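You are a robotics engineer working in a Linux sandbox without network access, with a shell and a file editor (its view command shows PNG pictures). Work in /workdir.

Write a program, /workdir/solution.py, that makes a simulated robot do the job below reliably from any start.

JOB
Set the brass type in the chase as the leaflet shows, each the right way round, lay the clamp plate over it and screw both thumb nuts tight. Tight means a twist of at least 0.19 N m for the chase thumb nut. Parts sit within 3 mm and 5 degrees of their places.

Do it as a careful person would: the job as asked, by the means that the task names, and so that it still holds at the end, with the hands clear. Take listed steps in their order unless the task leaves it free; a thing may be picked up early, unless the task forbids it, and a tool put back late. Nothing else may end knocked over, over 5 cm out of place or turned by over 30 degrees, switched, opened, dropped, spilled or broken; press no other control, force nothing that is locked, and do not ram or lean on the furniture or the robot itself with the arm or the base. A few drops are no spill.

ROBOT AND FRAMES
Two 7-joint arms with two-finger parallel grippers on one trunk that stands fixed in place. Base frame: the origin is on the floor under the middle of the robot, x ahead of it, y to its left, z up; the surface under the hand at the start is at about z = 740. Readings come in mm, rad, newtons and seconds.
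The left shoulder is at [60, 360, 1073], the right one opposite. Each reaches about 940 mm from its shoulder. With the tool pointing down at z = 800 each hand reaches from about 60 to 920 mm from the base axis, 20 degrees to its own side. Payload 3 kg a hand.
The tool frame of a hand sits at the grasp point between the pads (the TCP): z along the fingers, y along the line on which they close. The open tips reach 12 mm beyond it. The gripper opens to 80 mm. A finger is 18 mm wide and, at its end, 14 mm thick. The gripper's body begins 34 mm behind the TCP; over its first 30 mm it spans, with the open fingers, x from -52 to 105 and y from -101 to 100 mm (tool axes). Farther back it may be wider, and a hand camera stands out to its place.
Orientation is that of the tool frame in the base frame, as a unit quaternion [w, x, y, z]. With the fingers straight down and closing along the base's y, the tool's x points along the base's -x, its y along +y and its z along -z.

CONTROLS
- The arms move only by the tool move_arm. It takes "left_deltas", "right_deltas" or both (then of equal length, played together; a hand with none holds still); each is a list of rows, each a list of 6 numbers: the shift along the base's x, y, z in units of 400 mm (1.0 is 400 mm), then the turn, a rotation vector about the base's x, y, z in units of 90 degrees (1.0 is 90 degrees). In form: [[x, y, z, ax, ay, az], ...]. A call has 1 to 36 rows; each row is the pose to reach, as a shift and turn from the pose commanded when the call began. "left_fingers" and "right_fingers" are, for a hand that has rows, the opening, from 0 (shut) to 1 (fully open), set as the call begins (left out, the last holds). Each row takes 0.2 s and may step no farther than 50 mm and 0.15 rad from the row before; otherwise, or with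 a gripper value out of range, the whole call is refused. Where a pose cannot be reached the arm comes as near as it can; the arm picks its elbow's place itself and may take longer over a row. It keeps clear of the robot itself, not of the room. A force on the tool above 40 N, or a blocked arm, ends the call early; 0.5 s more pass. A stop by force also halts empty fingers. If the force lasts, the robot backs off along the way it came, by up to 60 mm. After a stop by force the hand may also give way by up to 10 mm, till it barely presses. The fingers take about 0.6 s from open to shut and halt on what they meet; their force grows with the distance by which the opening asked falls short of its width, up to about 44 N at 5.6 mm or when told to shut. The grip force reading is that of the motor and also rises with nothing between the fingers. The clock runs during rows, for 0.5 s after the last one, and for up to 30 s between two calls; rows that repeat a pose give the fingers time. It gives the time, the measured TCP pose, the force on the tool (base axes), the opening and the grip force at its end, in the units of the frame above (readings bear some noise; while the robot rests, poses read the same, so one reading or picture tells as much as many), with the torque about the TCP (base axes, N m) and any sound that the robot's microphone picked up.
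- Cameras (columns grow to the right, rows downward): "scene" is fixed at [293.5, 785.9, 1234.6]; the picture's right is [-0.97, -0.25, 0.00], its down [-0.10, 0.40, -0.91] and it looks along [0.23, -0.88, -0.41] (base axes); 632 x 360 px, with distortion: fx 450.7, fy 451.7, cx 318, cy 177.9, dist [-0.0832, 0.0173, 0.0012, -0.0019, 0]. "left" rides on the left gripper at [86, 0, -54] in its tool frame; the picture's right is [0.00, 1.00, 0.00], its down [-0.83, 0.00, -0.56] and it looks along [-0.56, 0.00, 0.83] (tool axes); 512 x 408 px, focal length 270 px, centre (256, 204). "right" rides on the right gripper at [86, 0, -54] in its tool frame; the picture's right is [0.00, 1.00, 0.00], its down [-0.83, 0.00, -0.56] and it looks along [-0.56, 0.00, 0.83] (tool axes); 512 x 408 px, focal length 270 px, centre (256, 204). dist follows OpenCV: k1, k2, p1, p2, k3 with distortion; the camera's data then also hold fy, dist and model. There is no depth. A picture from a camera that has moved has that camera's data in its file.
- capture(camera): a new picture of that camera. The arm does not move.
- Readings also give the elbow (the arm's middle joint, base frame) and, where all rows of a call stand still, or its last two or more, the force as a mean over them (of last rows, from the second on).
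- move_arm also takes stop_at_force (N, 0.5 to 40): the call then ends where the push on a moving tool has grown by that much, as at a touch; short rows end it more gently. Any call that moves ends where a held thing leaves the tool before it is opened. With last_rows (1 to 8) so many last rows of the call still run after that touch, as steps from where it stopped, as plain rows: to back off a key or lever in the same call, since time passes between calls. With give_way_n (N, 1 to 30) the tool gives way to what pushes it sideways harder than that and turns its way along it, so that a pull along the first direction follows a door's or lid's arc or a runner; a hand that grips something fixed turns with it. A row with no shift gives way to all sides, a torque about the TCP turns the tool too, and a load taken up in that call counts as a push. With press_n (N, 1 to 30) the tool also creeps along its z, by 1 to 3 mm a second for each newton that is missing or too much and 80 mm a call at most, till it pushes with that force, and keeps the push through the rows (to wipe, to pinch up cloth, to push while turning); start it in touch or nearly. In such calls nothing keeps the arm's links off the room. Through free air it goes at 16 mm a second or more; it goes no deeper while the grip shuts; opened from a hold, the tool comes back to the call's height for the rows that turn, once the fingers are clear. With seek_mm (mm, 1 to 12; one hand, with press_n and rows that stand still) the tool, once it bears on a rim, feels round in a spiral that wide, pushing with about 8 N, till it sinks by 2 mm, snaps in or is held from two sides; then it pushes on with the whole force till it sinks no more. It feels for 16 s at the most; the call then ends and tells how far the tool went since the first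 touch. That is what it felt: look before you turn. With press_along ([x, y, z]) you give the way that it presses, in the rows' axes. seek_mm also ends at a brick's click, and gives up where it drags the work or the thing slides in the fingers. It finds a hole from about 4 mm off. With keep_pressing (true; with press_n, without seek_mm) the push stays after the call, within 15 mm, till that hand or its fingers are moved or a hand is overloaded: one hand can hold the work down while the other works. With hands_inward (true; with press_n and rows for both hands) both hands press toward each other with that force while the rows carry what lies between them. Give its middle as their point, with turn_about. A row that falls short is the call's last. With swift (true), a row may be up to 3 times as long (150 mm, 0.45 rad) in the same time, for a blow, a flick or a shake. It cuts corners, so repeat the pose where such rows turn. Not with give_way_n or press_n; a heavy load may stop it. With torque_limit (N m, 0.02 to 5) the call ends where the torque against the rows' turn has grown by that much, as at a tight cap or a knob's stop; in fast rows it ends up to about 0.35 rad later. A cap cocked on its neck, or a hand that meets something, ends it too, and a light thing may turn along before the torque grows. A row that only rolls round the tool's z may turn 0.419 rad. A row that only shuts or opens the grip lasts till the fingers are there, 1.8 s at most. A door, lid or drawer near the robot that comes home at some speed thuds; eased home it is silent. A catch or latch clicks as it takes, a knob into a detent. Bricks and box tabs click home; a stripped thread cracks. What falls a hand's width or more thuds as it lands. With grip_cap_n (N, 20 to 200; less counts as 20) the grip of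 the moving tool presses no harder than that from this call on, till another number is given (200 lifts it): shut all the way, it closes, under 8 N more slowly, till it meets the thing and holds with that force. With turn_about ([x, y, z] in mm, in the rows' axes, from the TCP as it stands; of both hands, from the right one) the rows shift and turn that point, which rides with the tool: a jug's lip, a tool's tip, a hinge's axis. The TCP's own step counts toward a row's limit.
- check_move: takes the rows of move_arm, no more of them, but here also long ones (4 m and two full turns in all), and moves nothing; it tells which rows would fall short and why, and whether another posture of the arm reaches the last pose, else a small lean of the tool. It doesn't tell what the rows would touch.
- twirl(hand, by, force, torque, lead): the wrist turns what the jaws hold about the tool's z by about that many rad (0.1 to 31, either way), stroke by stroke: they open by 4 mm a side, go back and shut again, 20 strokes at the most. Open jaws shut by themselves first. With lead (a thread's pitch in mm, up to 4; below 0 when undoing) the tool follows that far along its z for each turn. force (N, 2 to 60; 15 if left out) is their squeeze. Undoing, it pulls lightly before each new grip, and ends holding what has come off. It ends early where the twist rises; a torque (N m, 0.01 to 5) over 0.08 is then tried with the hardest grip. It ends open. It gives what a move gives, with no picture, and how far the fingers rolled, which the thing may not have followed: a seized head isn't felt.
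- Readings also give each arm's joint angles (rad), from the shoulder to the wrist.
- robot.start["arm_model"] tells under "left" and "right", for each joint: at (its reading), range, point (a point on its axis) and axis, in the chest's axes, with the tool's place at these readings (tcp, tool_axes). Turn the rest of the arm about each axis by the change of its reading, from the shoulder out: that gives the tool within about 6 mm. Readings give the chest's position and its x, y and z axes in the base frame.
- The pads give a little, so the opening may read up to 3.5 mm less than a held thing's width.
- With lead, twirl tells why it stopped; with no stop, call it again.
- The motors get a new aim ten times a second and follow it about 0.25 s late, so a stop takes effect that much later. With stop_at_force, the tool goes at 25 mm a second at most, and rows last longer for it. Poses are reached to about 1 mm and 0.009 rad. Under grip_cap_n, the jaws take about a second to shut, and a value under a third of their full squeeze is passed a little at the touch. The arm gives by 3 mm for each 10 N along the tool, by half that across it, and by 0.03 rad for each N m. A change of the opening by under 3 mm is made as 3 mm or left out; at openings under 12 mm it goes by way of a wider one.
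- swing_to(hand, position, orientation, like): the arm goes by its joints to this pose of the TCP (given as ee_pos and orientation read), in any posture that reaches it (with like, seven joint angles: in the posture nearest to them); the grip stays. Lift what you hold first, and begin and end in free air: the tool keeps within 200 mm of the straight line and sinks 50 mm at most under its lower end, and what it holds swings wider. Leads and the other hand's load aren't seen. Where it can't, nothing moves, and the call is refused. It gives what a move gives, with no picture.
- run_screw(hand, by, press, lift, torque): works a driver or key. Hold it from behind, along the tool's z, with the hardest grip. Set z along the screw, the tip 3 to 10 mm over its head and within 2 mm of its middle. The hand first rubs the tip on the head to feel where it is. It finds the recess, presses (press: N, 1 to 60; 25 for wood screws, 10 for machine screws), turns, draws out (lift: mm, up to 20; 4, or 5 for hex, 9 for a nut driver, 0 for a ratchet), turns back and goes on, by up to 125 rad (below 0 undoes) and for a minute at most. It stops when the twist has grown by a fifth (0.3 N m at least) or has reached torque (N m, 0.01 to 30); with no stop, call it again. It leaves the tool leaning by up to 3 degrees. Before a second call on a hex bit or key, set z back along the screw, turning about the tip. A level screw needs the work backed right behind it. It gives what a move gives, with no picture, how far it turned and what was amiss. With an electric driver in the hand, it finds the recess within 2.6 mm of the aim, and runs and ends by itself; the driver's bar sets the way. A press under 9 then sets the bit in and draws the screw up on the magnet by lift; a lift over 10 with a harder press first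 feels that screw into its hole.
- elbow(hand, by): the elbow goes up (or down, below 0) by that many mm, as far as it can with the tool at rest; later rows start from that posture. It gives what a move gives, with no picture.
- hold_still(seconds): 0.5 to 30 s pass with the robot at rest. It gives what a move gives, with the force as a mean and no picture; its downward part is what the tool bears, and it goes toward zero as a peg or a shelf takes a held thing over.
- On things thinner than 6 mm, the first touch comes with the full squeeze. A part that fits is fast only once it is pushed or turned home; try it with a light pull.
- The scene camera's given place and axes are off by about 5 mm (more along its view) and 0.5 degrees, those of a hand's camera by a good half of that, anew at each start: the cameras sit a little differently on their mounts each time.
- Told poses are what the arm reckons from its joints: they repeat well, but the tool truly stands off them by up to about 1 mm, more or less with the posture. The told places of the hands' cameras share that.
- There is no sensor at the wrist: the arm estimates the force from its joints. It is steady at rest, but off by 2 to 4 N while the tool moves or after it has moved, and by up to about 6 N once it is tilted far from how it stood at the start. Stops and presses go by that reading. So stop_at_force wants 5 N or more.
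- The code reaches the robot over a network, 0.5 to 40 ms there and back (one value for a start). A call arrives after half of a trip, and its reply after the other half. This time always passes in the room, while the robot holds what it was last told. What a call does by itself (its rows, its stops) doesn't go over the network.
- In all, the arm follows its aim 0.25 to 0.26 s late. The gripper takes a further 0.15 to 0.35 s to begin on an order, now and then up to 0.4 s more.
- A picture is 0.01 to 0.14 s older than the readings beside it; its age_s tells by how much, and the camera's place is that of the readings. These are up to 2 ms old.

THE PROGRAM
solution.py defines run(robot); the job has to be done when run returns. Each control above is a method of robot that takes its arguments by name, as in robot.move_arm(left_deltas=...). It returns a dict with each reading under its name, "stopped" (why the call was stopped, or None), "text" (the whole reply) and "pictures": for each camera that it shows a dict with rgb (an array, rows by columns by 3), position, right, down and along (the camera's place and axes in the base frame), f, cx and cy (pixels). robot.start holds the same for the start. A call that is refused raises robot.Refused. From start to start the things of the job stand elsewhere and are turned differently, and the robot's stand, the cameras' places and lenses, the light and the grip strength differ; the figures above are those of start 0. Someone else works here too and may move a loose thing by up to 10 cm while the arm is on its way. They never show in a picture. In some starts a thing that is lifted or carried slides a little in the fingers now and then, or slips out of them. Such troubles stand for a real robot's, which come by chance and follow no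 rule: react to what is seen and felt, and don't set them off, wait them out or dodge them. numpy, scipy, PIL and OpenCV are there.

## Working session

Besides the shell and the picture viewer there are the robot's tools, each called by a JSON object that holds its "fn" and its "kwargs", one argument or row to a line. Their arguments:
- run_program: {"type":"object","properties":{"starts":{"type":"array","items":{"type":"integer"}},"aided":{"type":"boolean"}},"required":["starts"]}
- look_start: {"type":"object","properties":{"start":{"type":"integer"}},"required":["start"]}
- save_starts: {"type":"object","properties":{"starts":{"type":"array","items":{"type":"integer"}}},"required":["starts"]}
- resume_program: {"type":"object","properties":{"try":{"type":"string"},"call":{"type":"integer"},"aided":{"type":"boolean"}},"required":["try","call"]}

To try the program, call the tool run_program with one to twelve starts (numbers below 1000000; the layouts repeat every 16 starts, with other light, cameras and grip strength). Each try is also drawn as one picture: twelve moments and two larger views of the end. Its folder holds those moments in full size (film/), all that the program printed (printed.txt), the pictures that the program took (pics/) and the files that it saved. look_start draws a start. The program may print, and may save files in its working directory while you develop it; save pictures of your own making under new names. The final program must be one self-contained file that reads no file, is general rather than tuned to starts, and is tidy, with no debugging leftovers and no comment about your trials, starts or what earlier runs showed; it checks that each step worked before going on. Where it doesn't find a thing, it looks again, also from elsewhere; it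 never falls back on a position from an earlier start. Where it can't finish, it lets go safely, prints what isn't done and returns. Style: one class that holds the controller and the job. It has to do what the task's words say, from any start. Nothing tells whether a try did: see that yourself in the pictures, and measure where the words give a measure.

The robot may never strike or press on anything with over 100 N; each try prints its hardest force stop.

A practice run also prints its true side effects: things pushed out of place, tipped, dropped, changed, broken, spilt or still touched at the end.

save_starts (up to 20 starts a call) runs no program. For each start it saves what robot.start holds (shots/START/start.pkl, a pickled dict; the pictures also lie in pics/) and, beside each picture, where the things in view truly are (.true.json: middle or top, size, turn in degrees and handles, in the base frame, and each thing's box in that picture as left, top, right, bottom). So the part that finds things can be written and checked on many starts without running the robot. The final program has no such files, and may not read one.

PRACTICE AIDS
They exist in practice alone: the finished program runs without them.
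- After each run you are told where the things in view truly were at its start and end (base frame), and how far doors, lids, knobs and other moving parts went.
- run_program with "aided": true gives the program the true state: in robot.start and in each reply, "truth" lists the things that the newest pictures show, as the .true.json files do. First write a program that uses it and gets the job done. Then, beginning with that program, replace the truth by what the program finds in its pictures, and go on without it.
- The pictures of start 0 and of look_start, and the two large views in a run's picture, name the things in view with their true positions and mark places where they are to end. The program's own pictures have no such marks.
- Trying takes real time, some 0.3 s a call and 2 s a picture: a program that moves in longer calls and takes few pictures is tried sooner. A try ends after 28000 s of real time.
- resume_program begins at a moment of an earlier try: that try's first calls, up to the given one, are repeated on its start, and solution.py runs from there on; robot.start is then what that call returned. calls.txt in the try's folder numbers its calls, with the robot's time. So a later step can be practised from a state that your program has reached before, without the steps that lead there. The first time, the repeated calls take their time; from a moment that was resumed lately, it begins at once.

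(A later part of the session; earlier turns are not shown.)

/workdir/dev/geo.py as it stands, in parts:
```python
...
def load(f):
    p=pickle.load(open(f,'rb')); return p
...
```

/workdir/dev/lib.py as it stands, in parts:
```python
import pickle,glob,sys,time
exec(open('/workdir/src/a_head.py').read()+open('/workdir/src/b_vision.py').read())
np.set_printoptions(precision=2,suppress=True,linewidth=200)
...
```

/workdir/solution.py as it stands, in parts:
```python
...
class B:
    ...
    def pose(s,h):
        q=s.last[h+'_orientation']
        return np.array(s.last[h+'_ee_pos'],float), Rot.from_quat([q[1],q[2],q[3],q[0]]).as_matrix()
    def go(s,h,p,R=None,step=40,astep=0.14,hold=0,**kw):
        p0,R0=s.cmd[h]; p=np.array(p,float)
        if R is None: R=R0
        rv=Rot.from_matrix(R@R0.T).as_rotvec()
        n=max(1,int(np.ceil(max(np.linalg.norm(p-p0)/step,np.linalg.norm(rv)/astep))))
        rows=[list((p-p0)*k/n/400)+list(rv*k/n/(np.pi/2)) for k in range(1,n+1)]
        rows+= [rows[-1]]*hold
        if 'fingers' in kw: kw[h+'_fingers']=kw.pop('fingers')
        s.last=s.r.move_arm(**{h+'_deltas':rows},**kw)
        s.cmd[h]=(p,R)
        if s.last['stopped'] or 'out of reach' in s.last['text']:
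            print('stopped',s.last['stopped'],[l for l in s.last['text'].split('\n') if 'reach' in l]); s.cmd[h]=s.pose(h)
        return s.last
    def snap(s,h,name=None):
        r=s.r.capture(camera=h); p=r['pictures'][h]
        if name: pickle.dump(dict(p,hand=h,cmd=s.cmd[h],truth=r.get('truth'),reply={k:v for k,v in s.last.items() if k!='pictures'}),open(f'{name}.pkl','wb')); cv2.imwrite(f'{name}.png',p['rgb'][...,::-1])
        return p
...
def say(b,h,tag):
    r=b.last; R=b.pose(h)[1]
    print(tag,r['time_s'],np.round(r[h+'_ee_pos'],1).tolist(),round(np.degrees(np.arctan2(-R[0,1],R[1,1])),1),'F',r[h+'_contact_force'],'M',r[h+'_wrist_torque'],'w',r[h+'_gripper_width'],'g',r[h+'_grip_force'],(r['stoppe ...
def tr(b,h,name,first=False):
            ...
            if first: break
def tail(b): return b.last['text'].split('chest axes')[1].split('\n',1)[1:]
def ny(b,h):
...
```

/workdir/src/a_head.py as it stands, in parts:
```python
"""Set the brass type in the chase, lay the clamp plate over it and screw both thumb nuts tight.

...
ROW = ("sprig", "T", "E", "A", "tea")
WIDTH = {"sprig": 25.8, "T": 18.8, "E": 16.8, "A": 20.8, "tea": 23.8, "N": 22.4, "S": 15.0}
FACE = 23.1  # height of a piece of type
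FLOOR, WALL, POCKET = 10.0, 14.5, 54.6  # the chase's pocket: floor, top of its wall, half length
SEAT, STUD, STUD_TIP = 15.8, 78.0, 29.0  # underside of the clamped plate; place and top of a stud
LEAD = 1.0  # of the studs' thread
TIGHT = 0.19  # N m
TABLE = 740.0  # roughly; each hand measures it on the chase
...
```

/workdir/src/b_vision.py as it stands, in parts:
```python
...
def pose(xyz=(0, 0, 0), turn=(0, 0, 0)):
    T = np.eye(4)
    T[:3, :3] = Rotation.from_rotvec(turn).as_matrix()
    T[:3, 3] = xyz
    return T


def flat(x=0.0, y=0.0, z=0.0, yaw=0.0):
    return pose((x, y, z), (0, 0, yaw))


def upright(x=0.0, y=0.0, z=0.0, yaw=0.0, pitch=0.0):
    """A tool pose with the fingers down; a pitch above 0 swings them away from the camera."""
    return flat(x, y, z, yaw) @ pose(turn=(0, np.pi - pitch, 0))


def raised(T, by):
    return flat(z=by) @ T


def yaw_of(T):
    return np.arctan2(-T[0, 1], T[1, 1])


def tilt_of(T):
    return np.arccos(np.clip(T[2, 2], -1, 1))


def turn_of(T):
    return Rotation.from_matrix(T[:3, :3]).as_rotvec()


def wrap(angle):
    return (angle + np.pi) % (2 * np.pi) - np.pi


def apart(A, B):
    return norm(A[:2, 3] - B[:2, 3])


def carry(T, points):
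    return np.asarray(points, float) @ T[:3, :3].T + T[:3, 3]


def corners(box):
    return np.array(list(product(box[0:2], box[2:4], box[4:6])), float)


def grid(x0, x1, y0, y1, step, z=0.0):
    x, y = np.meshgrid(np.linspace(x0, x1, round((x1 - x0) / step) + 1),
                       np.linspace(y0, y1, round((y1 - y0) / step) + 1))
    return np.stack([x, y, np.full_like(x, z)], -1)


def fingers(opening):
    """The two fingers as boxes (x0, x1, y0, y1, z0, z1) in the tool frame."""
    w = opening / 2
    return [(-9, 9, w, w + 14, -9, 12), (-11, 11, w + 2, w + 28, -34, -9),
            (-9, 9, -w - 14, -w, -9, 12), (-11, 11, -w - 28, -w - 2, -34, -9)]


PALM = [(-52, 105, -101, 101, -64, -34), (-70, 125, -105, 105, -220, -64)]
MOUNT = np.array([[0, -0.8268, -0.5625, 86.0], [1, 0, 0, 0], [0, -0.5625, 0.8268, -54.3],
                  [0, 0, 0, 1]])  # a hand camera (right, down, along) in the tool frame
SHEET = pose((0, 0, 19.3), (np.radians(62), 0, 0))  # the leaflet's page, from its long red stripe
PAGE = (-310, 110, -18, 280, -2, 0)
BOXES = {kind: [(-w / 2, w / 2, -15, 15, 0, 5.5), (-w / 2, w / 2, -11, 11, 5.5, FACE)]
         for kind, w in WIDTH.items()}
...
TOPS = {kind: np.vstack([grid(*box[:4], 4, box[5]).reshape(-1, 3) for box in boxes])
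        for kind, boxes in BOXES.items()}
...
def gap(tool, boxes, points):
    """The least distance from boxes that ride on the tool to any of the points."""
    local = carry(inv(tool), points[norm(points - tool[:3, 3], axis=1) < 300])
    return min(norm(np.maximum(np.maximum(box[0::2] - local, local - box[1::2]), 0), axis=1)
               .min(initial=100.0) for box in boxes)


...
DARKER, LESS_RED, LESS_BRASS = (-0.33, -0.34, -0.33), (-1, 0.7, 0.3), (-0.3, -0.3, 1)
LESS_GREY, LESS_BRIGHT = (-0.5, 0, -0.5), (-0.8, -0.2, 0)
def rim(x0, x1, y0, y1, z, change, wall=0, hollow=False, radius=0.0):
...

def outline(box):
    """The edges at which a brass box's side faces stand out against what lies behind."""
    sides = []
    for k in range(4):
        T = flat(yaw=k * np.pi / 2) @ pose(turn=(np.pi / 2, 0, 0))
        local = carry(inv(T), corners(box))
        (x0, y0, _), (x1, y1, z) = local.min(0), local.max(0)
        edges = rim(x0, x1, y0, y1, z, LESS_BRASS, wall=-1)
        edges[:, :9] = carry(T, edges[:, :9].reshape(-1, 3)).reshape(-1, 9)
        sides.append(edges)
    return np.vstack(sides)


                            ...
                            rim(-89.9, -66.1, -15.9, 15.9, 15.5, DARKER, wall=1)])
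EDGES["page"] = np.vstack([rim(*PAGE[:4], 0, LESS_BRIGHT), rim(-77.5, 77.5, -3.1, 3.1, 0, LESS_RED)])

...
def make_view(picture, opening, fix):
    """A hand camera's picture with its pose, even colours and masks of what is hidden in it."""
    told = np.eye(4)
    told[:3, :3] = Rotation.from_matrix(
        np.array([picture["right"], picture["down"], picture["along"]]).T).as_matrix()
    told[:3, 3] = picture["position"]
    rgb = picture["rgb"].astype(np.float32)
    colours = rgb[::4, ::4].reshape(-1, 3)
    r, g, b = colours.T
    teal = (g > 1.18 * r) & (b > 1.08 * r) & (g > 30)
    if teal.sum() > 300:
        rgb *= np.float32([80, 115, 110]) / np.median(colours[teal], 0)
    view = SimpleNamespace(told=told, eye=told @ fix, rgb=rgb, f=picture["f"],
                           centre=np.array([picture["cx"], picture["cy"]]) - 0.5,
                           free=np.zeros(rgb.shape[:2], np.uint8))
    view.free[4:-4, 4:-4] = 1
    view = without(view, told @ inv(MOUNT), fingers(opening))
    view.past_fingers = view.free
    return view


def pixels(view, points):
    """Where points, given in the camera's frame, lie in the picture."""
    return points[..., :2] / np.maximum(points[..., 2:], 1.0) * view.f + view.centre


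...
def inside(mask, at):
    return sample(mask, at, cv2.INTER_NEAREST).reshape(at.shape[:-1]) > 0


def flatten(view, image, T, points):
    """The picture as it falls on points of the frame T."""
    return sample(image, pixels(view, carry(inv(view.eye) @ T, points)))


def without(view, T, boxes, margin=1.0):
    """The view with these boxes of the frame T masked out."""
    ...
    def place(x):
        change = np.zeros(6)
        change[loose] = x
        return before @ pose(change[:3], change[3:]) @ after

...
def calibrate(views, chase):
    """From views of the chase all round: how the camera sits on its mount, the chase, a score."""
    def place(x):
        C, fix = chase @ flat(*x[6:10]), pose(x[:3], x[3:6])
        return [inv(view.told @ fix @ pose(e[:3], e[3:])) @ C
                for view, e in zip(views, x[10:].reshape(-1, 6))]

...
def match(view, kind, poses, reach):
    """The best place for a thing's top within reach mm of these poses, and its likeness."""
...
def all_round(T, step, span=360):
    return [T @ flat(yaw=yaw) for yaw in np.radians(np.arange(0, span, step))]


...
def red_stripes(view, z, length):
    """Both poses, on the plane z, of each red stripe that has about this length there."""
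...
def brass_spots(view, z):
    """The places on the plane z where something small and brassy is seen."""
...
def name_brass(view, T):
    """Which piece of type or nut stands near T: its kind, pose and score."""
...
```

View /tmp/m.png

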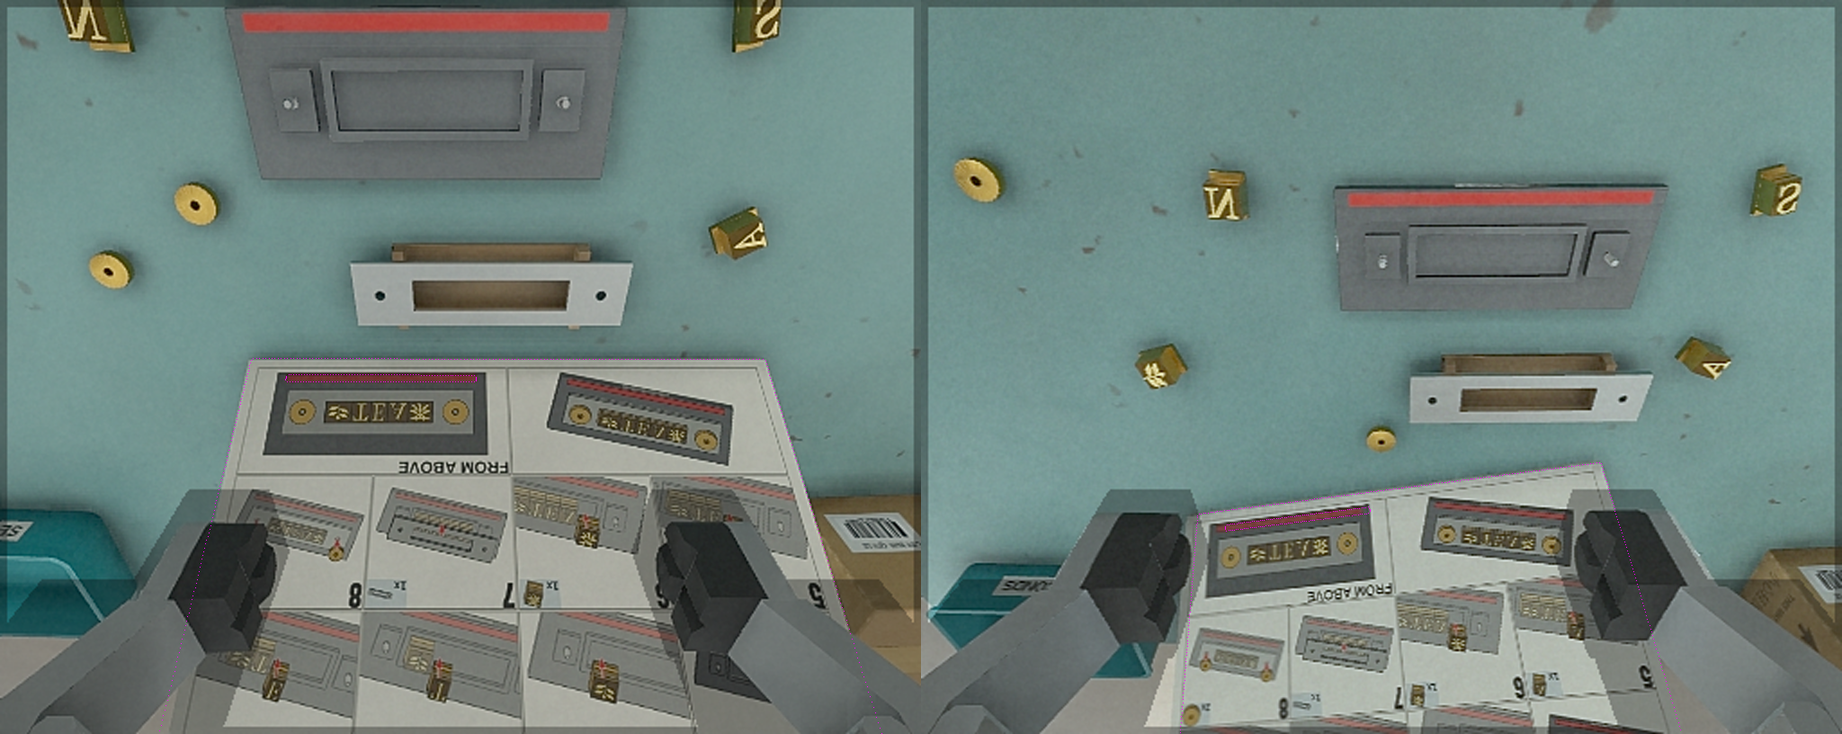

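```bash
cd /workdir; python3 - <<'E'
s=open('src/b_vision.py').read()
s=s.replace('''def outline(box):''','''def moved(T, edges):
    turned = (edges[:, 3:9].reshape(-1, 3) @ T[:3, :3].T).reshape(-1, 6)
    return np.hstack([carry(T, edges[:, :3]), turned, edges[:, 9:]])


def outline(box):''')
s=s.replace('''        edges = rim(x0, x1, y0, y1, z, LESS_BRASS, wall=-1)
        edges[:, :9] = carry(T, edges[:, :9].reshape(-1, 3)).reshape(-1, 9)
        sides.append(edges)
''','''        sides.append(moved(T, rim(x0, x1, y0, y1, z, LESS_BRASS, wall=-1)))
''')
s=s.replace('''EDGES["page"] = np.vstack([rim(*PAGE[:4], 0, LESS_BRIGHT), rim(-77.5, 77.5, -3.1, 3.1, 0, LESS_RED)])''','''EDGES["leaflet"] = moved(SHEET, np.vstack([rim(*PAGE[:4], 0, LESS_BRIGHT),
                                           rim(-77.5, 77.5, -3.1, 3.1, 0, LESS_RED)]))''')
s=s.replace('''def flatten(view, image, T, points):''','''def in_sight(view, T):
    point = (inv(view.eye) @ T)[None, :3, 3]
    return point[0, 2] > 20 and inside(view.free, pixels(view, point))[0]


def flatten(view, image, T, points):''')
open('src/b_vision.py','w').write(s)
E
cat > src/c_job.py <<'E'


# --------------------------------------------------------------------------------------- job

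HANDS = {"right": 1, "left": -1}  # the way to which each wrist's range of turn lies
DOWN = upright()
STROKE = np.radians(36)  # a nut is turned this far to either side, so the fingers miss the type
CARRY = 44.0  # height of a carried thing's underside
NUDGES = [(0, 0), (0, 0), (0, 0.6), (0, -0.6), (-0.7, 0), (0.7, 0), (-0.7, 0.7), (0.7, -0.7)]


def kind_of(name):
    return name.split()[0]


def slot(kind):
    """Where a piece goes along the chase: close to its neighbour, which leaves room for the last."""
    k = ROW.index(kind)
    start = POCKET - sum(WIDTH[other] + 0.3 for other in ROW[:k])
    return (start - POCKET) / 2 if kind == ROW[-1] else start - 0.3 - WIDTH[kind] / 2


def grasps(kind):
    """The ways to hold a kind of thing; those that are plain can take it to its place."""
    def way(cost, plain, width, opening, tips, x=0.0, y=0.0, yaw=0, pitch=0, spin=0):
        yaw, pitch, spin = np.radians([yaw, pitch, spin])
        tool = upright(x, y, tips + 4 + 7 * abs(np.sin(pitch)), yaw, pitch) @ flat(z=-8)
        return SimpleNamespace(cost=cost + 20 * abs(pitch), plain=plain, width=width,
                               opening=opening, tool=tool, spin=flat(yaw=spin))

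    leans = (0, -10, 10, -18, 18, -25, -31, -37)
    if kind == "nut":
        return [way(8 - slack / 2, pitch == 0, 26, 26 + slack, 2.5, 0, 0, yaw, pitch, spin)
                for slack, yaw, pitch, spin in product((14, 7), (0, 180), leans, range(0, 360, 20))]
    if kind == "plate":
        return [way(abs(x) / 4 + abs(y) / 2 + tips + 2, True, 48, 62 + 1.5 * abs(y), tips, x, y,
                    yaw, pitch, spin)
                for tips, x, y, yaw, pitch, spin in product(
                    (-2, 1.5), (0, -22, 22, -44, 44), (0, -6, 6, -12, 12), (0, 180),
                    (0, -8, 8, -15, 15), (0, 180))]
    return [way(tips - slack / 2 + (yaw % 180) / 30, pitch == yaw % 180 == 0, width, width + slack,
                tips, -2 * (yaw % 180 == 0), 0, yaw, pitch)
            for slack, tips, yaw, pitch in product((13, 7), (8.5, 12.5), (0, 90, 180, 270), leans)
            for width in [WIDTH[kind] if yaw % 180 else 22]]


class Typesetter:
    """Finds the parts with the hand cameras and assembles the chase, one hand at a time."""

    def __init__(self, robot):
        self.robot = robot
        self.state = robot.start  # the latest readings
        self.hand = "right"  # the hand at work; the other one is parked
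        chest = np.array(robot.start["chest position"])
        self.shoulder = {hand: chest + (60, -360 * side, 0) for hand, side in HANDS.items()}
        self.fix = {hand: np.eye(4) for hand in HANDS}  # how each camera sits off its told place
        self.offset = {hand: np.zeros(3) for hand in HANDS}  # from told tool to the camera's frame
        self.chases = {}  # the chase as each hand measures it
        self.things = {}  # name -> pose
        self.scores = {}  # name -> how well it was seen
        self.lost = {}  # kind -> where it was last
        self.placed = {}  # name -> pose in the chase
        self.tight = []  # the studs whose nut is tight
        self.held, self.in_hand = None, None  # name and pose in the tool frame
        self.nuts_seen = 0

    # ---- moving

    @property
    def chase(self):
        return self.chases[self.hand]

    @property
    def table(self):
        return self.chase[2, 3] if self.hand in self.chases else TABLE

    @property
    def tool(self):
        w, *xyz = self.reading("orientation")
        return pose(self.reading("ee_pos") + self.offset[self.hand],
                    Rotation.from_quat([*xyz, w]).as_rotvec())

    def reading(self, name):
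        return self.state[f"{self.hand}_{name}"]

    def wrist(self, hand, T):
        """The yaw in the middle of the wrist's range at T, and how far T is turned from it."""
        x, y, _ = T[:3, 3] - self.shoulder[hand]
        middle = np.arctan2(y, x) + HANDS[hand] * np.pi / 4
        return middle, wrap(yaw_of(T) - middle)

    def strain(self, hand, T):
        """0 for a pose that the arm reaches with ease, 1 and more at and past its limits."""
        x, y, z = carry(inv(T), self.shoulder[hand])
        stretch = np.hypot(np.hypot(x, y) - 88, z + 210)
        return max(0, (stretch - 660) / 52, (abs(self.wrist(hand, T)[1]) - 2.1) / 0.6)

    def route(self, stations, step=40.0, turn=0.14):
        """The poses that lead through the stations, turning the way that the wrist can go."""
        places = []
        for T in stations:
            yaw = sum(self.wrist(self.hand, T))
            places.append(np.r_[T[:3, 3], yaw, turn_of(flat(yaw=-yaw) @ T @ DOWN)])
        poses = []
        for a, b in zip(places, places[1:]):
            d = b - a
            n = int(max(norm(d[:3]) / step, (abs(d[3]) + norm(d[4:])) / turn)) + 1
            poses += [flat(*p[:4]) @ pose(turn=p[4:]) @ DOWN for p in np.linspace(a, b, n + 1)[1:]]
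        return poses

    def rows(self, poses):
        start = self.tool
        return [[*((T[:3, 3] - start[:3, 3]) / 400).tolist(),
                 *(turn_of(T @ inv(start)) / (np.pi / 2)).tolist()] for T in poses]

    def move(self, *stations, step=40.0, turn=0.14, **stop):
        """Move the tool through the stations. Tells whether the stop asked for ended the move."""
        poses = self.route([self.tool, *stations], step, turn)
        for k in range(0, len(poses), 20):
            rows = self.rows(poses[k:k + 20])
            rows += rows[-1:] * (2 if k + 20 >= len(poses) else 0)
            self.state = self.robot.move_arm(**{f"{self.hand}_deltas": rows}, **stop)
            if self.held and self.reading("gripper_width") < 8:
                raise RuntimeError(f"the {kind_of(self.held)} slipped out of the fingers")
            if self.state["stopped"]:
                if stop:
                    return True
                raise RuntimeError(self.state["stopped"])
        if norm(self.tool[:3, 3] - poses[-1][:3, 3]) > 8:
            raise RuntimeError(f"the {self.hand} arm fell short")
        return False

    def feel(self, goal, step=4.0):
        """Move slowly, and stop at a touch."""
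        return self.move(goal, step=step, stop_at_force=7)

    def grip(self, opening):
        self.state = self.robot.move_arm(**{f"{self.hand}_deltas": [[0.0] * 6],
                                            f"{self.hand}_fingers": min(opening / 80, 1.0)})
        return self.reading("gripper_width")

    def can_follow(self, stations):
        rows = self.rows(self.route([self.tool, *stations], step=300, turn=1.2))
        reply = self.robot.check_move(**{f"{self.hand}_deltas": rows})
        return "every row is in reach" in reply["text"]

    def obstacles(self, but=None):
        return np.vstack([np.zeros((0, 3))] + [carry(T, TOPS[kind_of(name)])
                                               for name, T in self.things.items()
                                               if name not in (but, self.held)])

    def room(self, T, opening, points):
        """The gap between the hand at T and these points; 0 where it would graze the table."""
        boxes = fingers(opening) + PALM
        if min(carry(T, corners(box))[:, 2].min() for box in boxes) < self.table + 1:
            return 0.0
        return gap(T, boxes, points)

    def safe_way(self, start, goal):
        """Stations from start to goal above the parts, drawn back where the leaflet is near."""
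        below = -self.in_hand[2, 3] if self.held else -30
        level = self.table + CARRY - below
        ends = [raised(T, max(0, level - T[2, 3])) for T in (start, goal)]
        points, opening = self.obstacles(), self.reading("gripper_width")
        wanted = min(12, *(self.room(T, opening, points) - 1 for T in ends))
        for back in (0, 60, 120, 180):
            stations = [ends[0], *(flat(-back) @ T for T in ends if back), ends[1]]
            if all(self.room(T, opening, points) >= wanted for T in self.route(stations)):
                break
        return stations + [goal]

    def travel(self, goal):
        self.move(*self.safe_way(self.tool, goal), step=30.0 if self.held else 45.0)

    def park(self):
        start = self.tool
        home = upright(400, -430 * HANDS[self.hand], self.table + 260)
        self.move(*self.safe_way(start, raised(home, -120))[:-1], home, step=45.0)
        self.raise_elbow()

    def raise_elbow(self):
        self.state = self.robot.elbow(hand=self.hand, by=300)

    def use(self, hand):
        if hand != self.hand:
            self.park()
            self.hand = hand

    # ---- looking

    def look(self):
        picture = self.robot.capture(camera=self.hand)["pictures"][self.hand]
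        view = make_view(picture, self.reading("gripper_width"), self.fix[self.hand])
        self.offset[self.hand] = (view.told @ inv(MOUNT))[:3, 3] - self.reading("ee_pos")
        view.hand = self.hand
        return view

    def aim(self, hand, point, distance, yaw, pitch):
        """The tool pose from which the camera faces a point; yaw counts from the arm's line."""
        x, y, _ = point - self.shoulder[hand]
        eye = upright(*point, np.arctan2(y, x) + HANDS[hand] * np.radians(yaw), np.radians(pitch))
        eye[:3, :3] = eye[:3, :3] @ MOUNT[:3, :3]
        return eye @ flat(z=-distance) @ inv(MOUNT)

    def look_at(self, point, distance):
        """A view of the point with whichever hand gets there, or None."""
        points = self.obstacles()
        near = sorted(HANDS, key=lambda hand: norm(point - self.shoulder[hand])
                      - 80 * (hand == self.hand))
        for (yaw, pitch), hand in product([(0, -25), (170, -25), (0, -10), (0, 5), (0, 20)], near):
            T = self.aim(hand, point, distance, yaw, pitch)
            if self.strain(hand, T) < 0.8 and self.room(T, 80, points) > 20:
                self.use(hand)
                if self.can_follow(self.safe_way(self.tool, T)):
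                    self.travel(T)
                    return self.look()
        return None

    def hide_placed(self, view):
        for name in self.placed:
            view = without(view, self.things[name], BOXES[kind_of(name)])
        return view

    def survey(self):
        """Find the chase from high up, calibrate both cameras on it, then find the rest."""
        views = []
        for self.hand in HANDS:
            views.append(self.look())
            self.park()
        posts = [(380, 230, -20), (620, 270, -12), (560, -30, 0), (430, -30, -10), (640, 60, 10)]
        for hand in ("left", "right"):
            self.use(hand)
            for k, (x, y, pitch) in enumerate(posts):
                if k < 3 or "chase" not in self.things:
                    eye = upright(x, -y * HANDS[hand], TABLE + 335, 0, np.radians(pitch))
                    self.move(eye @ pose(-MOUNT[:3, 3]), step=45.0)
                    views.append(self.look())
                    self.seek_chase(views[-1])
        if "chase" not in self.things:
            raise RuntimeError("the chase was not found")
        for view in views:
            self.seek_leaflet(view)
        for hand in ("right", "left"):
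            self.use(hand)
            views += self.calibrate_hand()
        self.scores.pop("leaflet", None)
        for view in views:
            view.eye = view.told @ self.fix[view.hand]
            self.seek_leaflet(view)
        for view in views:
            self.scan(view)

    def note(self, name, T, score):
        """Keep a sighting if it is the best so far, or if the thing has plainly been moved."""
        shifted = name in self.things and apart(T, self.things[name]) > 15 and score > 0.88
        if shifted or score > self.scores.get(name, 0):
            self.things[name], self.scores[name] = T, score

    def forget(self, name):
        self.lost[kind_of(name)] = self.things.pop(name)
        self.scores.pop(name, None)
        self.placed.pop(name, None)

    def seek_chase(self, view):
        for stripe in red_stripes(view, TABLE + FLOOR, 200):
            T, score = fit(view, "base", stripe @ flat(0, 38, -FLOOR), (6, 6, 3, 0, 0, 0.04),
                           (8, 4, 2, 1.5))
            if score > 0.85 and in_sight(view, T):
                self.note("chase", T, score)

    def seek_leaflet(self, view):
        for stripe in red_stripes(view, self.table + SHEET[2, 3], 155):
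            T, score = fit(view, "leaflet", raised(stripe, -SHEET[2, 3]), (6, 6, 0.5, 0, 0, 0.03),
                           (10, 6, 3, 2))
            if score > 0.75 and in_sight(view, T @ SHEET @ flat(y=30)):
                self.note("leaflet", T, score)

    def calibrate_hand(self):
        points = self.obstacles()
        for distance in (165, 200):
            views = []
            for yaw, pitch in ((-70, 0), (0, 20), (0, -25), (75, 0), (165, -25)):
                T = self.aim(self.hand, self.things["chase"][:3, 3], distance, yaw, pitch)
                if (self.strain(self.hand, T) < 1 and self.room(T, 80, points) > 10
                        and self.can_follow(self.safe_way(self.tool, T))):
                    self.travel(T)
                    views.append(self.look())
            fix, chase, score = calibrate(views, self.things["chase"]) if views[2:] else (0, 0, 0)
            if score > 0.7:
                self.fix[self.hand], self.chases[self.hand] = fix, chase
                self.things["chase"] = chase
                return views
        raise RuntimeError(f"the {self.hand} camera could not be calibrated on the chase")

    def scan(self, view):
        """Note the loose parts that this view shows."""
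        view = self.hide_placed(view)
        if "leaflet" in self.things:
            view = without(view, self.things["leaflet"] @ SHEET, [PAGE], 8)
        table = self.chases[view.hand][2, 3]
        for x, y in brass_spots(view, table + 13):
            kind, T, score = name_brass(view, flat(x, y, table))
            if score < 0.76:
                continue
            if kind == "nut":
                known = [name for name in self.loose("nut") if apart(T, self.things[name]) < 20]
                self.nuts_seen += not known
                self.note(known[0] if known else f"nut {self.nuts_seen}", T, score)
            elif kind not in self.placed:
                self.note(kind, T, score)
        if "plate" not in self.things:
            below = view.eye[:3, 3] + view.eye[:3, 2] * (table - view.eye[2, 3]) / view.eye[2, 2]
            T, _ = match(view, "plate", all_round(flat(*below[:2], table + 18), 5, 180), 270)
            T, score = fit(view, "plate", T, (5, 5, 6, 0, 0, 0.06), (6, 4, 2, 1.5))
            if score > 0.75 and all(in_sight(view, T @ flat(x)) for x in (-STUD, STUD)):
                self.note("plate", T, score)
                self.things.setdefault("rest", flat(*T[:2, 3], table, yaw_of(T)))

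    def loose(self, kind):
        return [name for name in self.things if kind_of(name) == kind and name not in self.placed]

    def find(self, kind):
        """The names of the loose things of a kind; looks over the table till there is one."""
        last = self.lost.get(kind, self.chase)[:3, 3] * (1, 1, 0)
        spots = sorted(grid(380, 800, -330, 450, 200).reshape(-1, 3), key=lambda p: norm(p - last))
        for spot, distance in [(last, 260), (last, 170)] + [(spot, 260) for spot in spots]:
            if self.loose(kind):
                break
            view = self.look_at(spot + (0, 0, self.table), distance)
            if view:
                self.scan(view)
        if not self.loose(kind):
            raise RuntimeError(f"the {kind} was not found")
        return self.loose(kind)

    def refind(self, name, view):
        """Measure a thing anew from close by; it may have been moved since it was last seen."""
        kind, before = kind_of(name), self.things[name]
        turns = [before @ flat(yaw=yaw) for yaw in ((0,) if kind == "nut" else (0, -0.1, 0.1))]
        T, _ = match(view, kind, turns, 9)
        sigma = (2, 2, 2 if kind == "plate" else 0.5, 0, 0, 0 if kind == "nut" else 0.08)
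        T, score = fit(view, kind, T, sigma, (2, 1.5) if kind in WIDTH else (6, 3, 2, 1.5))
        if score < (0.8 if kind in WIDTH else 0.6):
            self.forget(name)
            self.scan(view)
            raise RuntimeError(f"the {kind} is not where it was")
        self.things[name], self.scores[name] = T, score

    def measure_chase(self, view):
        view = self.hide_placed(view)
        if self.held:
            view = without(view, self.tool @ self.in_hand, BOXES[kind_of(self.held)], 2)
        T, score = fit(view, "chase", self.chase, (1, 1, 0.3, 0, 0, 0.004), (4, 2, 1.5))
        if score > 0.6:
            self.chases[self.hand] = T

    def measure_hold(self, view):
        """Measure how the held thing sits in the fingers, in which it may have slid."""
        kind, tool = kind_of(self.held), self.tool
        view = view if kind == "plate" else self.hide_placed(view)
        sigma = (3, 3, 3, *(0.005 + 0.15 * abs(self.in_hand[1, :3])))
        reaches, enough = ((2, 1.5), 0.8) if kind in WIDTH else ((6, 3, 2, 1.5), 0.7)
        fits = [fit(view, kind, tool @ self.in_hand, sigma, reaches)]
        for pitch in np.radians([0, -8, 8, -16, 16, -26, 26]):
            if max(score for _, score in fits) > enough:
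                break
            T, _ = match(view, kind, [tool @ pose(turn=(0, pitch, 0)) @ self.in_hand], 12)
            fits.append(fit(view, kind, T, sigma, reaches))
        T, score = max(fits, key=lambda f: f[1])
        if score < enough - 0.15:
            raise RuntimeError(f"cannot see how the {kind} sits in the fingers")
        self.in_hand = inv(tool) @ T

    # ---- taking and putting down

    def delivers(self, hand, grasp, kind, goal):
        """How hard it is for the hand to bring a thing so held to its goal in the chase."""
        swings = (-STROKE, STROKE) if kind == "nut" else (0,)
        tools = [self.chases[hand] @ goal @ flat(yaw=yaw) @ grasp.tool for yaw in swings]
        return max(self.strain(hand, T) for T in tools) if grasp.plain else np.inf

    def options(self, name, goal):
        """All ways to take a thing, the best first; those that need no second grip lead."""
        kind, points, found = kind_of(name), self.obstacles(but=name), []
        for hand, grasp in product(HANDS, grasps(kind)):
            T = self.things[name] @ grasp.spin @ grasp.tool
            strains = self.strain(hand, T), self.delivers(hand, grasp, kind, goal)
            direct = strains[1] < 1
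            if strains[0] < 1 and (direct or kind != "plate"):
                cost = (grasp.cost + 6 * strains[0] + (6 * strains[1] if direct else 40)
                        + norm(T[:3, 3] - self.shoulder[hand]) / 100
                        + abs(self.wrist(hand, T)[1]) / 2)
                found.append(SimpleNamespace(hand=hand, grasp=grasp, direct=direct, tool=T, cost=cost))
        roomy = []
        for option in sorted(found, key=lambda option: option.cost):
            if len(roomy) > 12 and option.cost > roomy[0].cost + 20:
                break
            room = self.room(option.tool, option.grasp.opening, points)
            if room > 1.5:
                option.cost += 3 * max(0, 7 - room)
                roomy.append(option)
        return sorted(roomy, key=lambda option: option.cost)

    def free_spots(self, name, near):
        """Poses on the bare table for a thing, the nearest first."""
        points = np.vstack([self.obstacles(but=name), carry(self.chase, TOPS["chase"])])
        spots = grid(380, 740, -330, 330, 30, self.table).reshape(-1, 3)
        for spot in sorted(spots, key=lambda p: sum(norm(p - T[:3, 3]) for T in near)):
            if norm((points - spot)[:, :2], axis=1).min() > (115 if name == "plate" else 50):
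                yield from all_round(flat(*spot), 30)

    def stopover(self, name, option, goal):
        """A place to put a thing down from which a plain grip takes it on to its goal."""
        kind, points = kind_of(name), self.obstacles(but=name)
        onward = [(hand, grasp) for hand, grasp in product(HANDS, grasps(kind))
                  if self.delivers(hand, grasp, kind, goal) < 0.9]
        for spot in self.free_spots(name, (option.tool, self.chase)):
            T = spot @ option.grasp.tool
            if (self.strain(option.hand, T) < 0.4 and self.room(T, 50, points) > 8
                    and any(self.strain(hand, spot @ grasp.spin @ grasp.tool) < 0.2
                            for hand, grasp in onward)):
                return spot
        return None

    def fetch(self, kind, goal):
        """End with a thing of this kind held so that it can be brought to its goal."""
        for _ in range(3):
            choices = sorted(((option, name) for name in self.find(kind)
                              for option in self.options(name, goal)[:12]), key=lambda c: c[0].cost)
            for option, name in choices:
                self.use(option.hand)
                spot = self.chase @ goal if option.direct else self.stopover(name, option, goal)
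                if spot is None:
                    continue
                above = [raised(T, 60) for T in (option.tool, spot @ option.grasp.tool)]
                if self.can_follow([above[0], option.tool, *above, raised(above[1], -60)]):
                    break
            else:
                raise RuntimeError(f"no hand can take the {kind}")
            self.pick(name, option.grasp)
            if option.direct:
                return name
            self.put_down(spot)
        raise RuntimeError(f"found no grip that takes the {kind} to its place")

    def pick(self, name, grasp):
        self.grip(grasp.opening)
        self.things[name] = self.things[name] @ grasp.spin
        self.travel(raised(self.things[name] @ grasp.tool, 70))
        view = self.look()
        self.refind(name, view)
        seen = self.things[name]
        self.scan(view)
        self.things[name] = seen
        self.move(raised(seen @ grasp.tool, 26))
        self.refind(name, self.look())
        T = self.things[name] @ grasp.tool
        if self.room(T, grasp.opening, self.obstacles(but=name)) < 0.5:
            raise RuntimeError(f"there is no room for the fingers at the {kind_of(name)}")
        self.move(raised(T, 18))
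        for _ in range(2):
            if not self.feel(T, step=5.0) or self.tool[2, 3] < T[2, 3] + 1.5:
                break
        else:
            self.forget(name)
            raise RuntimeError(f"the fingers met something on the way to the {kind_of(name)}")
        if abs(self.grip(0) - grasp.width + 0.7) > 2:
            self.forget(name)
            raise RuntimeError(f"the fingers missed the {kind_of(name)}")
        self.held, self.in_hand = name, inv(self.tool) @ self.things[name]
        self.in_hand[1, 3] = 0
        self.move(raised(self.tool, 15), step=8.0)
        self.measure_hold(self.look())

    def release(self):
        """Let go, no wider than needed, and lift the hand off."""
        name, self.held = self.held, None
        if name:
            self.things[name] = self.tool @ self.in_hand
        self.grip(self.reading("gripper_width") + 10)
        self.move(raised(self.tool, 45), step=15.0)

    def put_down(self, spot):
        self.travel(raised(spot, CARRY) @ inv(self.in_hand))
        self.move(raised(spot, 15) @ inv(self.in_hand))
        self.measure_hold(self.look())
        self.feel(raised(spot, -3) @ inv(self.in_hand))
        name = self.held
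        self.release()
        self.things[name] = spot

    def let_go(self):
        """After a mishap: put down what is held, and get the hand clear."""
        name = self.held
        if name and self.reading("gripper_width") > 8:
            try:
                grasp = inv(self.in_hand)
                self.put_down(next(T for T in self.free_spots(name, [self.tool])
                                   if self.strain(self.hand, T @ grasp) < 0.5))
                return
            except (RuntimeError, StopIteration, self.robot.Refused):
                if self.held and self.reading("gripper_width") > 8:
                    self.feel(raised(self.tool, self.table + 13 - self.tool[2, 3]))
        self.release()
        if name:
            self.forget(name)

    # ---- assembling

    def steer(self):
        view = self.look()
        self.measure_hold(view)
        self.measure_chase(view)

    def bring(self, T, z, step=4.0):
        """Ease the held thing to the pose T in the chase at height z. Tells of a touch."""
        return self.feel(self.chase @ raised(T, z - T[2, 3]) @ inv(self.in_hand), step)

    def held_pose(self):
        return inv(self.chase) @ self.tool @ self.in_hand

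    def attempts(self, goal, edge):
        """Lower the held thing to its goal past an edge at that height, nudged anew each time."""
        self.travel(self.chase @ raised(goal, CARRY - goal[2, 3]) @ inv(self.in_hand))
        self.steer()
        for dx, dy in NUDGES:
            aim = flat(dx, dy) @ goal
            if tilt_of(self.chase @ aim @ inv(self.in_hand) @ DOWN) > 0.33:
                raise RuntimeError(f"the {kind_of(self.held)} has turned in the fingers")
            self.bring(aim, edge + 9, step=5.0)
            self.steer()
            if not any(self.bring(aim, edge + z) for z in (5, 2.5)):
                self.bring(aim, goal[2, 3] - 2, step=2.0)
                yield self.held_pose()
            self.move(raised(self.tool, max(3, edge + 9 - self.held_pose()[2, 3])), step=8.0)
        raise RuntimeError(f"the {kind_of(self.held)} does not go into its place")

    def inspect(self, name, view, goal):
        """Tell whether a thing lies at its goal in the chase, and note it as placed if so."""
        kind = kind_of(name)
        self.placed[name], self.things[name] = goal, self.chase @ goal
        self.measure_chase(view)
        T = match(view, kind, [self.chase @ goal], 3)[0] if kind in WIDTH else self.chase @ goal
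        T, score = fit(view, kind, T, (2, 2, 3, 0.03, 0.03, 0 if kind == "nut" else 0.05),
                       (2, 1.5) if kind in WIDTH else (4, 2, 1.5))
        off = inv(self.chase @ goal) @ T
        self.things[name], self.placed[name] = T, inv(self.chase) @ T
        return (score > (0.8 if kind in WIDTH else 0.55) and norm(off[:2, 3]) < 2.4
                and abs(off[2, 3]) < 2.2 and norm(turn_of(off)) < 0.06)

    def set_type(self, kind):
        goal = flat(slot(kind), 0, FLOOR)
        k = ROW.index(kind)
        start = self.placed[ROW[k - 1]][0, 3] - WIDTH[ROW[k - 1]] / 2 if k else POCKET
        entry = flat(max(start - WIDTH[kind] / 2 - 2.3, (start - POCKET) / 2), 0, FLOOR)
        self.fetch(kind, goal)
        for T in self.attempts(entry, FLOOR + 5.5):
            if T[2, 3] < FLOOR + 2.2:
                break
        if kind != ROW[-1]:
            self.bring(goal, T[2, 3] + 0.3, step=1.0)
        self.release()
        if not self.inspect(kind, self.look(), goal):
            self.forget(kind)
            raise RuntimeError(f"the {kind} does not sit in its place")

    def lay_plate(self):
        sides = [self.placed[kind][1, 3] for kind in ROW]
        goal = flat(0.2, np.clip((max(sides) + min(sides)) / 2, -0.3, 0.3), SEAT)
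        self.fetch("plate", goal)
        for T in self.attempts(goal, FLOOR + FACE):
            if T[2, 3] < SEAT + 3.5:
                break
        self.release()
        if not self.inspect("plate", self.look(), goal):
            self.forget("plate")
            raise RuntimeError("the plate does not lie flat on the chase")

    def fit_nut(self, stud):
        goal = flat(stud, 0, STUD_TIP - 1)
        name = self.fetch("nut", goal)
        for T in self.attempts(goal @ flat(yaw=STROKE), STUD_TIP):
            self.move(self.chase @ T @ flat(z=-0.7, yaw=-2 * STROKE) @ inv(self.in_hand))
            if self.holds_fast():
                break
        self.placed[name], self.held = goal, None
        self.things[name] = self.chase @ goal
        self.screw_down(goal)
        self.release()
        if not self.inspect(name, self.look(), flat(stud, 0, SEAT + 6)):
            raise RuntimeError("the nut is not down on the plate")
        self.tight.append(stud)

    def holds_fast(self):
        """A light pull shows whether the thread has taken."""
        before = self.tool[2, 3]
        self.move(raised(self.tool, 3.5), step=2.0)
        risen = self.tool[2, 3] - before
        self.move(raised(self.tool, -2.8), step=2.0)
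        return risen < 1.6

    def screw_down(self, goal):
        """Turn the nut stroke by stroke, and in small steps once it bears, till it is tight."""
        nut = self.held_pose()
        grasp = upright(z=14.5, yaw=0 if self.in_hand[1, 1] > 0 else np.pi)
        x, y, z = nut[:3, 3]
        bearing, twists = False, []
        for _ in range(60):
            self.grip(35)
            self.move(self.chase @ flat(x, y, max(z, SEAT + 6), STROKE) @ grasp)
            if abs(self.grip(0) - 25) > 2:
                raise RuntimeError("the nut is no longer on its stud")
            left = 2 * STROKE
            while left > 0.05:
                start, by = self.tool, min(left, 0.07) if bearing else left
                stopped = self.move(start @ flat(z=LEAD * by / (2 * np.pi), yaw=by), turn=0.1,
                                    **({} if bearing else {"torque_limit": 0.3}))
                turned = wrap(yaw_of(start) - yaw_of(self.tool))
                left -= turned if stopped else by
                z -= LEAD * turned / (2 * np.pi)
                bearing = bearing or stopped
                twists.append(self.reading("wrist_torque")[2])
                if sum(twist > 1.7 * TIGHT for twist in twists) >= 3:
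                    return
            bearing = bearing and max(twists[-18:]) > TIGHT
        raise RuntimeError("the nut does not get tight")

    def run(self):
        steps = [("the survey of the table", self.survey)]
        steps += [(f"type {kind}", lambda kind=kind: self.set_type(kind)) for kind in ROW]
        steps += [("the clamp plate", self.lay_plate)]
        steps += [(f"the {side} nut", lambda stud=stud: self.fit_nut(stud))
                  for side, stud in (("right", STUD), ("left", -STUD))]
        for k, (title, step) in enumerate(steps):
            for _ in range(6):
                try:
                    step()
                    break
                except (RuntimeError, self.robot.Refused) as trouble:
                    print(f"{title}: {trouble}")
                    self.let_go()
            else:
                print("Not done:", ", ".join(title for title, _ in steps[k:]))
                break
        else:
            print("The type is set, the plate is on and both nuts are tight.")
        self.park()


def run(robot):
    Typesetter(robot).run()
E
cat > src/d_debug.py <<'E'


# ---- DEBUG SHIM
import functools, pickle, time
_LOG = open("log.txt", "w")
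def six(T): return np.round(np.r_[T[:3, 3], np.degrees(turn_of(T))], 2).tolist()
def _fmt(a):
    if isinstance(a, np.ndarray) and a.shape == (4, 4): return str(six(a))
    if isinstance(a, np.ndarray): return str(np.round(a, 2).tolist()) if a.size < 10 else 'arr'
    if isinstance(a, SimpleNamespace): return f"view{a.n}" if hasattr(a, 'n') else '{' + ' '.join(f"{k}={_fmt(v)}" for k, v in vars(a).items() if k not in ('rgb','free','past_fingers')) + '}'
    if isinstance(a, (list, tuple)): return '(' + ' '.join(_fmt(b) for b in a[:4]) + ')'
    if isinstance(a, float): return f"{a:.2f}"
    return str(a)
def log(*a): print(*[_fmt(x) for x in a], file=_LOG, flush=True)
_fit = fit
_quiet = [0]
def fit(view, kind, T, sigma, reaches=(2, 1.5)):
    r = _fit(view, kind, T, sigma, reaches)
    if not _quiet[0]: log('      fit', view, kind, r[1], 'd', inv(T) @ r[0], 'at', r[0])
    return r
def _wrap(name, quiet=False, before=True):
    f = getattr(Typesetter, name)
    @functools.wraps(f)
    def g(self, *a, **k):
        if before: log(f"[{self.state['time_s']:.0f} c{self.robot.n} {self.hand}]", name, *a, *k.items())
        _quiet[0] += quiet
        try: r = f(self, *a, **k)
        except Exception as e:
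            log('   !!', name, repr(e)); raise
        finally: _quiet[0] -= quiet
        if name in ('measure_hold',): log('      in_hand', inv(self.in_hand @ np.eye(4))[:3, 3], self.in_hand, 'w', self.reading('gripper_width'))
        if name in ('bring',): log('      ->', r, self.held_pose(), self.reading('contact_force'))
        if name in ('inspect',): log('      ->', r, self.placed.get(a[0]))
        if name in ('holds_fast', 'stopover') or (name == 'can_follow' and not r): log('      ->', name, r)
        if name == 'calibrate_hand': log('      ->', len(r), self.fix[self.hand], self.chase)
        if name == 'survey':
            for n, T in self.things.items(): log('      ', n, T, self.scores.get(n))
        return r
    setattr(Typesetter, name, g)
for _n in ('survey', 'scan', 'seek_chase', 'seek_leaflet'): _wrap(_n, True, _n == 'survey')
for _n in 'calibrate_hand set_type lay_plate fit_nut pick put_down let_go bring inspect holds_fast stopover look_at screw_down release forget park'.split(): _wrap(_n)
for _n in ('measure_hold', 'can_follow'): _wrap(_n, False, False)
_look = Typesetter.look
def _look2(self):
    v = _look(self); v.n = self.robot.shots; return v
Typesetter.look = _look2
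class Spy:
    def __init__(s, r): s.r = r; s.start = r.start; s.Refused = r.Refused; s.n = 0; s.shots = 0; s.job = None
    def __getattr__(s, name):
        def f(**k):
            s.n += 1
            try: r = getattr(s.r, name)(**k)
            except s.Refused as e:
                log('   REFUSED', name, str(e)[:300]); raise
            t = r.get('text', '')
            if name == 'capture':
                s.shots += 1; j = s.job; h = k['camera']
                p = dict(r['pictures'][h]); p['rgb'] = cv2.imencode('.png', p['rgb'])[1]
                pickle.dump(dict(p, hand=h, truth=r.get('truth'), fix=j.fix[h], chase=j.chases.get(h), held=j.held, in_hand=j.in_hand, things=j.things, placed=j.placed, tool=j.tool,
                                 reply={a: b for a, b in j.state.items() if a not in ('pictures', 'truth', 'arm_model')}), open(f'v{s.shots:03d}.pkl', 'wb'))
            elif name == 'check_move':
                if 'every row' not in t: log('   check:', t[:400])
            else:
                extra = t.split('chest axes')[-1].split('\n', 1)[1:]
                if r.get('stopped') and 'stop_at_force' not in k or extra or 'reach' in t or 'sound' in t: log(f'   c{s.n}', name, str(r.get('stopped'))[:200], extra, [l[:200] for l in t.split('\n') if 'reach' in l or 'sound' in l])
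                h = s.job.hand
                if 'torque_limit' in k or (s.job.placed and not s.job.held and r[h + '_grip_force'] > 20 and name == 'move_arm' and h + '_fingers' not in k):
                    log(f'   c{s.n} turn', r[h + '_ee_pos'], r[h + '_contact_force'], r[h + '_wrist_torque'][2], r[h + '_gripper_width'], r[h + '_grip_force'])
            return r
        return f
def run(robot):
    spy = Spy(robot); spy.job = Typesetter(spy); t = time.time()
    spy.job.run(); log('done', time.time() - t)
E
cat > build.sh <<'E'
#!/bin/bash
cd /workdir
cat src/a_head.py src/b_vision.py src/c_job.py > solution.py
[ "$1" = final ] || cat src/d_debug.py >> solution.py
python3 -m py_compile solution.py && wc -l solution.py
E
chmod +x build.sh; ./build.sh; python3 -c "
import pickle; s=pickle.load(open('shots/0/start.pkl','rb')); print([k for k in s]); print(s['chest position']); print(s['arm_model']['left'])"
```

```text
1217 solution.py
['stopped', 'text', 'time_s', 'left_ee_pos', 'left_orientation', 'left_contact_force', 'left_wrist_torque', 'left_gripper_width', 'left_grip_force', 'left_joint angles', 'left_elbow', 'right_ee_pos', 'right_orientation', 'right_contact_force', 'right_wrist_torque', 'right_gripper_width', 'right_grip_force', 'right_joint angles', 'right_elbow', 'chest position', 'chest axes', 'pictures', 'arm_model']
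[-0.1, 0.2, 1073.0]
{'at': [0.09844, 0.20106, 0.03054, 2.04971, -0.0082, 0.89064, 0.13299], 'range': [[-2.86234, 2.86234], [-1.72788, 1.72788], [-2.86234, 2.86234], [0.10472, 3.03687], [-2.86234, 2.86234], [-0.57596, 3.12414], [-3.64774, 2.07694]], 'point': [[60.0, 360.0, 0.0], [60.0, 360.0, 0.0], [122.8, 353.8, 309.6], [203.0, 343.3, 293.2], [550.4, 297.4, 115.9], [550.4, 297.4, 115.9], [637.6, 285.7, 8.9]], 'axis': [[0.0, 0.0, -1.0], [0.0983, 0.9952, 0.0], [-0.1987, 0.0196, -0.9799], [0.1281, 0.9917, -0.0061], [-0.7707, 0.1034, 0.6287], [0.1331, 0.9911, 0.0002], [-0.0002, -0.0002, 1.0]], 'slides': [False, False, False, False, False, False, False], 'tcp': [637.7, 285.7, -91.1], 'tool_axes': [[-1.0, 0.0005, -0.0002], [0.0005, 1.0, 0.0002], [0.0002, 0.0002, -1.0]]}
```

{"fn": "run_program", "kwargs": {
  "starts": [1],
  "aided": true
}}

```text
start 1: the program ran to its end; ended at 1005 s after 728 calls; force stops 0; side effects: none; picture: runs/014_start1/film.png
truly, at the start (base frame, mm): sprig die middle [587.0, -245.0, 752.0], turned -54.0 degrees; letter t type middle [540.0, 386.0, 752.0], turned -71.0 degrees; letter e type middle [338.0, -56.0, 752.0], turned 95.0 degrees; letter a type middle [616.0, 259.0, 752.0], turned 53.0 degrees; tea character type middle [744.0, 397.0, 752.0], turned 116.0 degrees; clamp plate middle [710.0, 140.0, 761.0], turned -90.0 degrees; chase thumb nut middle [619.0, -52.0, 745.0], turned 160.0 degrees; chase thumb nut middle [616.0, -117.0, 745.0], turned -127.0 degrees; letter n type middle [550.0, -80.0, 752.0], turned -94.0 degrees; letter s type middle [550.0, 280.0, 752.0], turned -76.0 degrees; type chase middle [590.0, 100.0, 754.0], turned -90.0 degrees
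truly, at the end (base frame, mm): sprig die middle [590.0, 59.0, 762.0], turned -90.0 degrees; letter t type middle [590.0, 82.0, 762.0], turned -90.0 degrees; letter e type middle [590.0, 100.0, 762.0], turned -90.0 degrees; letter a type middle [590.0, 119.0, 762.0], turned -90.0 degrees; tea character type middle [590.0, 142.0, 762.0], turned -91.0 degrees; clamp plate middle [590.0, 99.0, 759.0], turned -91.0 degrees; chase thumb nut middle [645.0, -59.0, 745.0], turned -65.0 degrees; chase thumb nut middle [590.0, 22.0, 768.0], turned -114.0 degrees; letter s type middle [550.0, 280.0, 752.0], turned -76.0 degrees
the right nut: the nut is not down on the plate
the right nut: the nut does not go into its place
the right nut: the nut does not go into its place
the right nut: the nut does not go into its place
the right nut: the nut does not go into its place
the right nut: the nut does not go into its place
Not done: the right nut, the left nut
```

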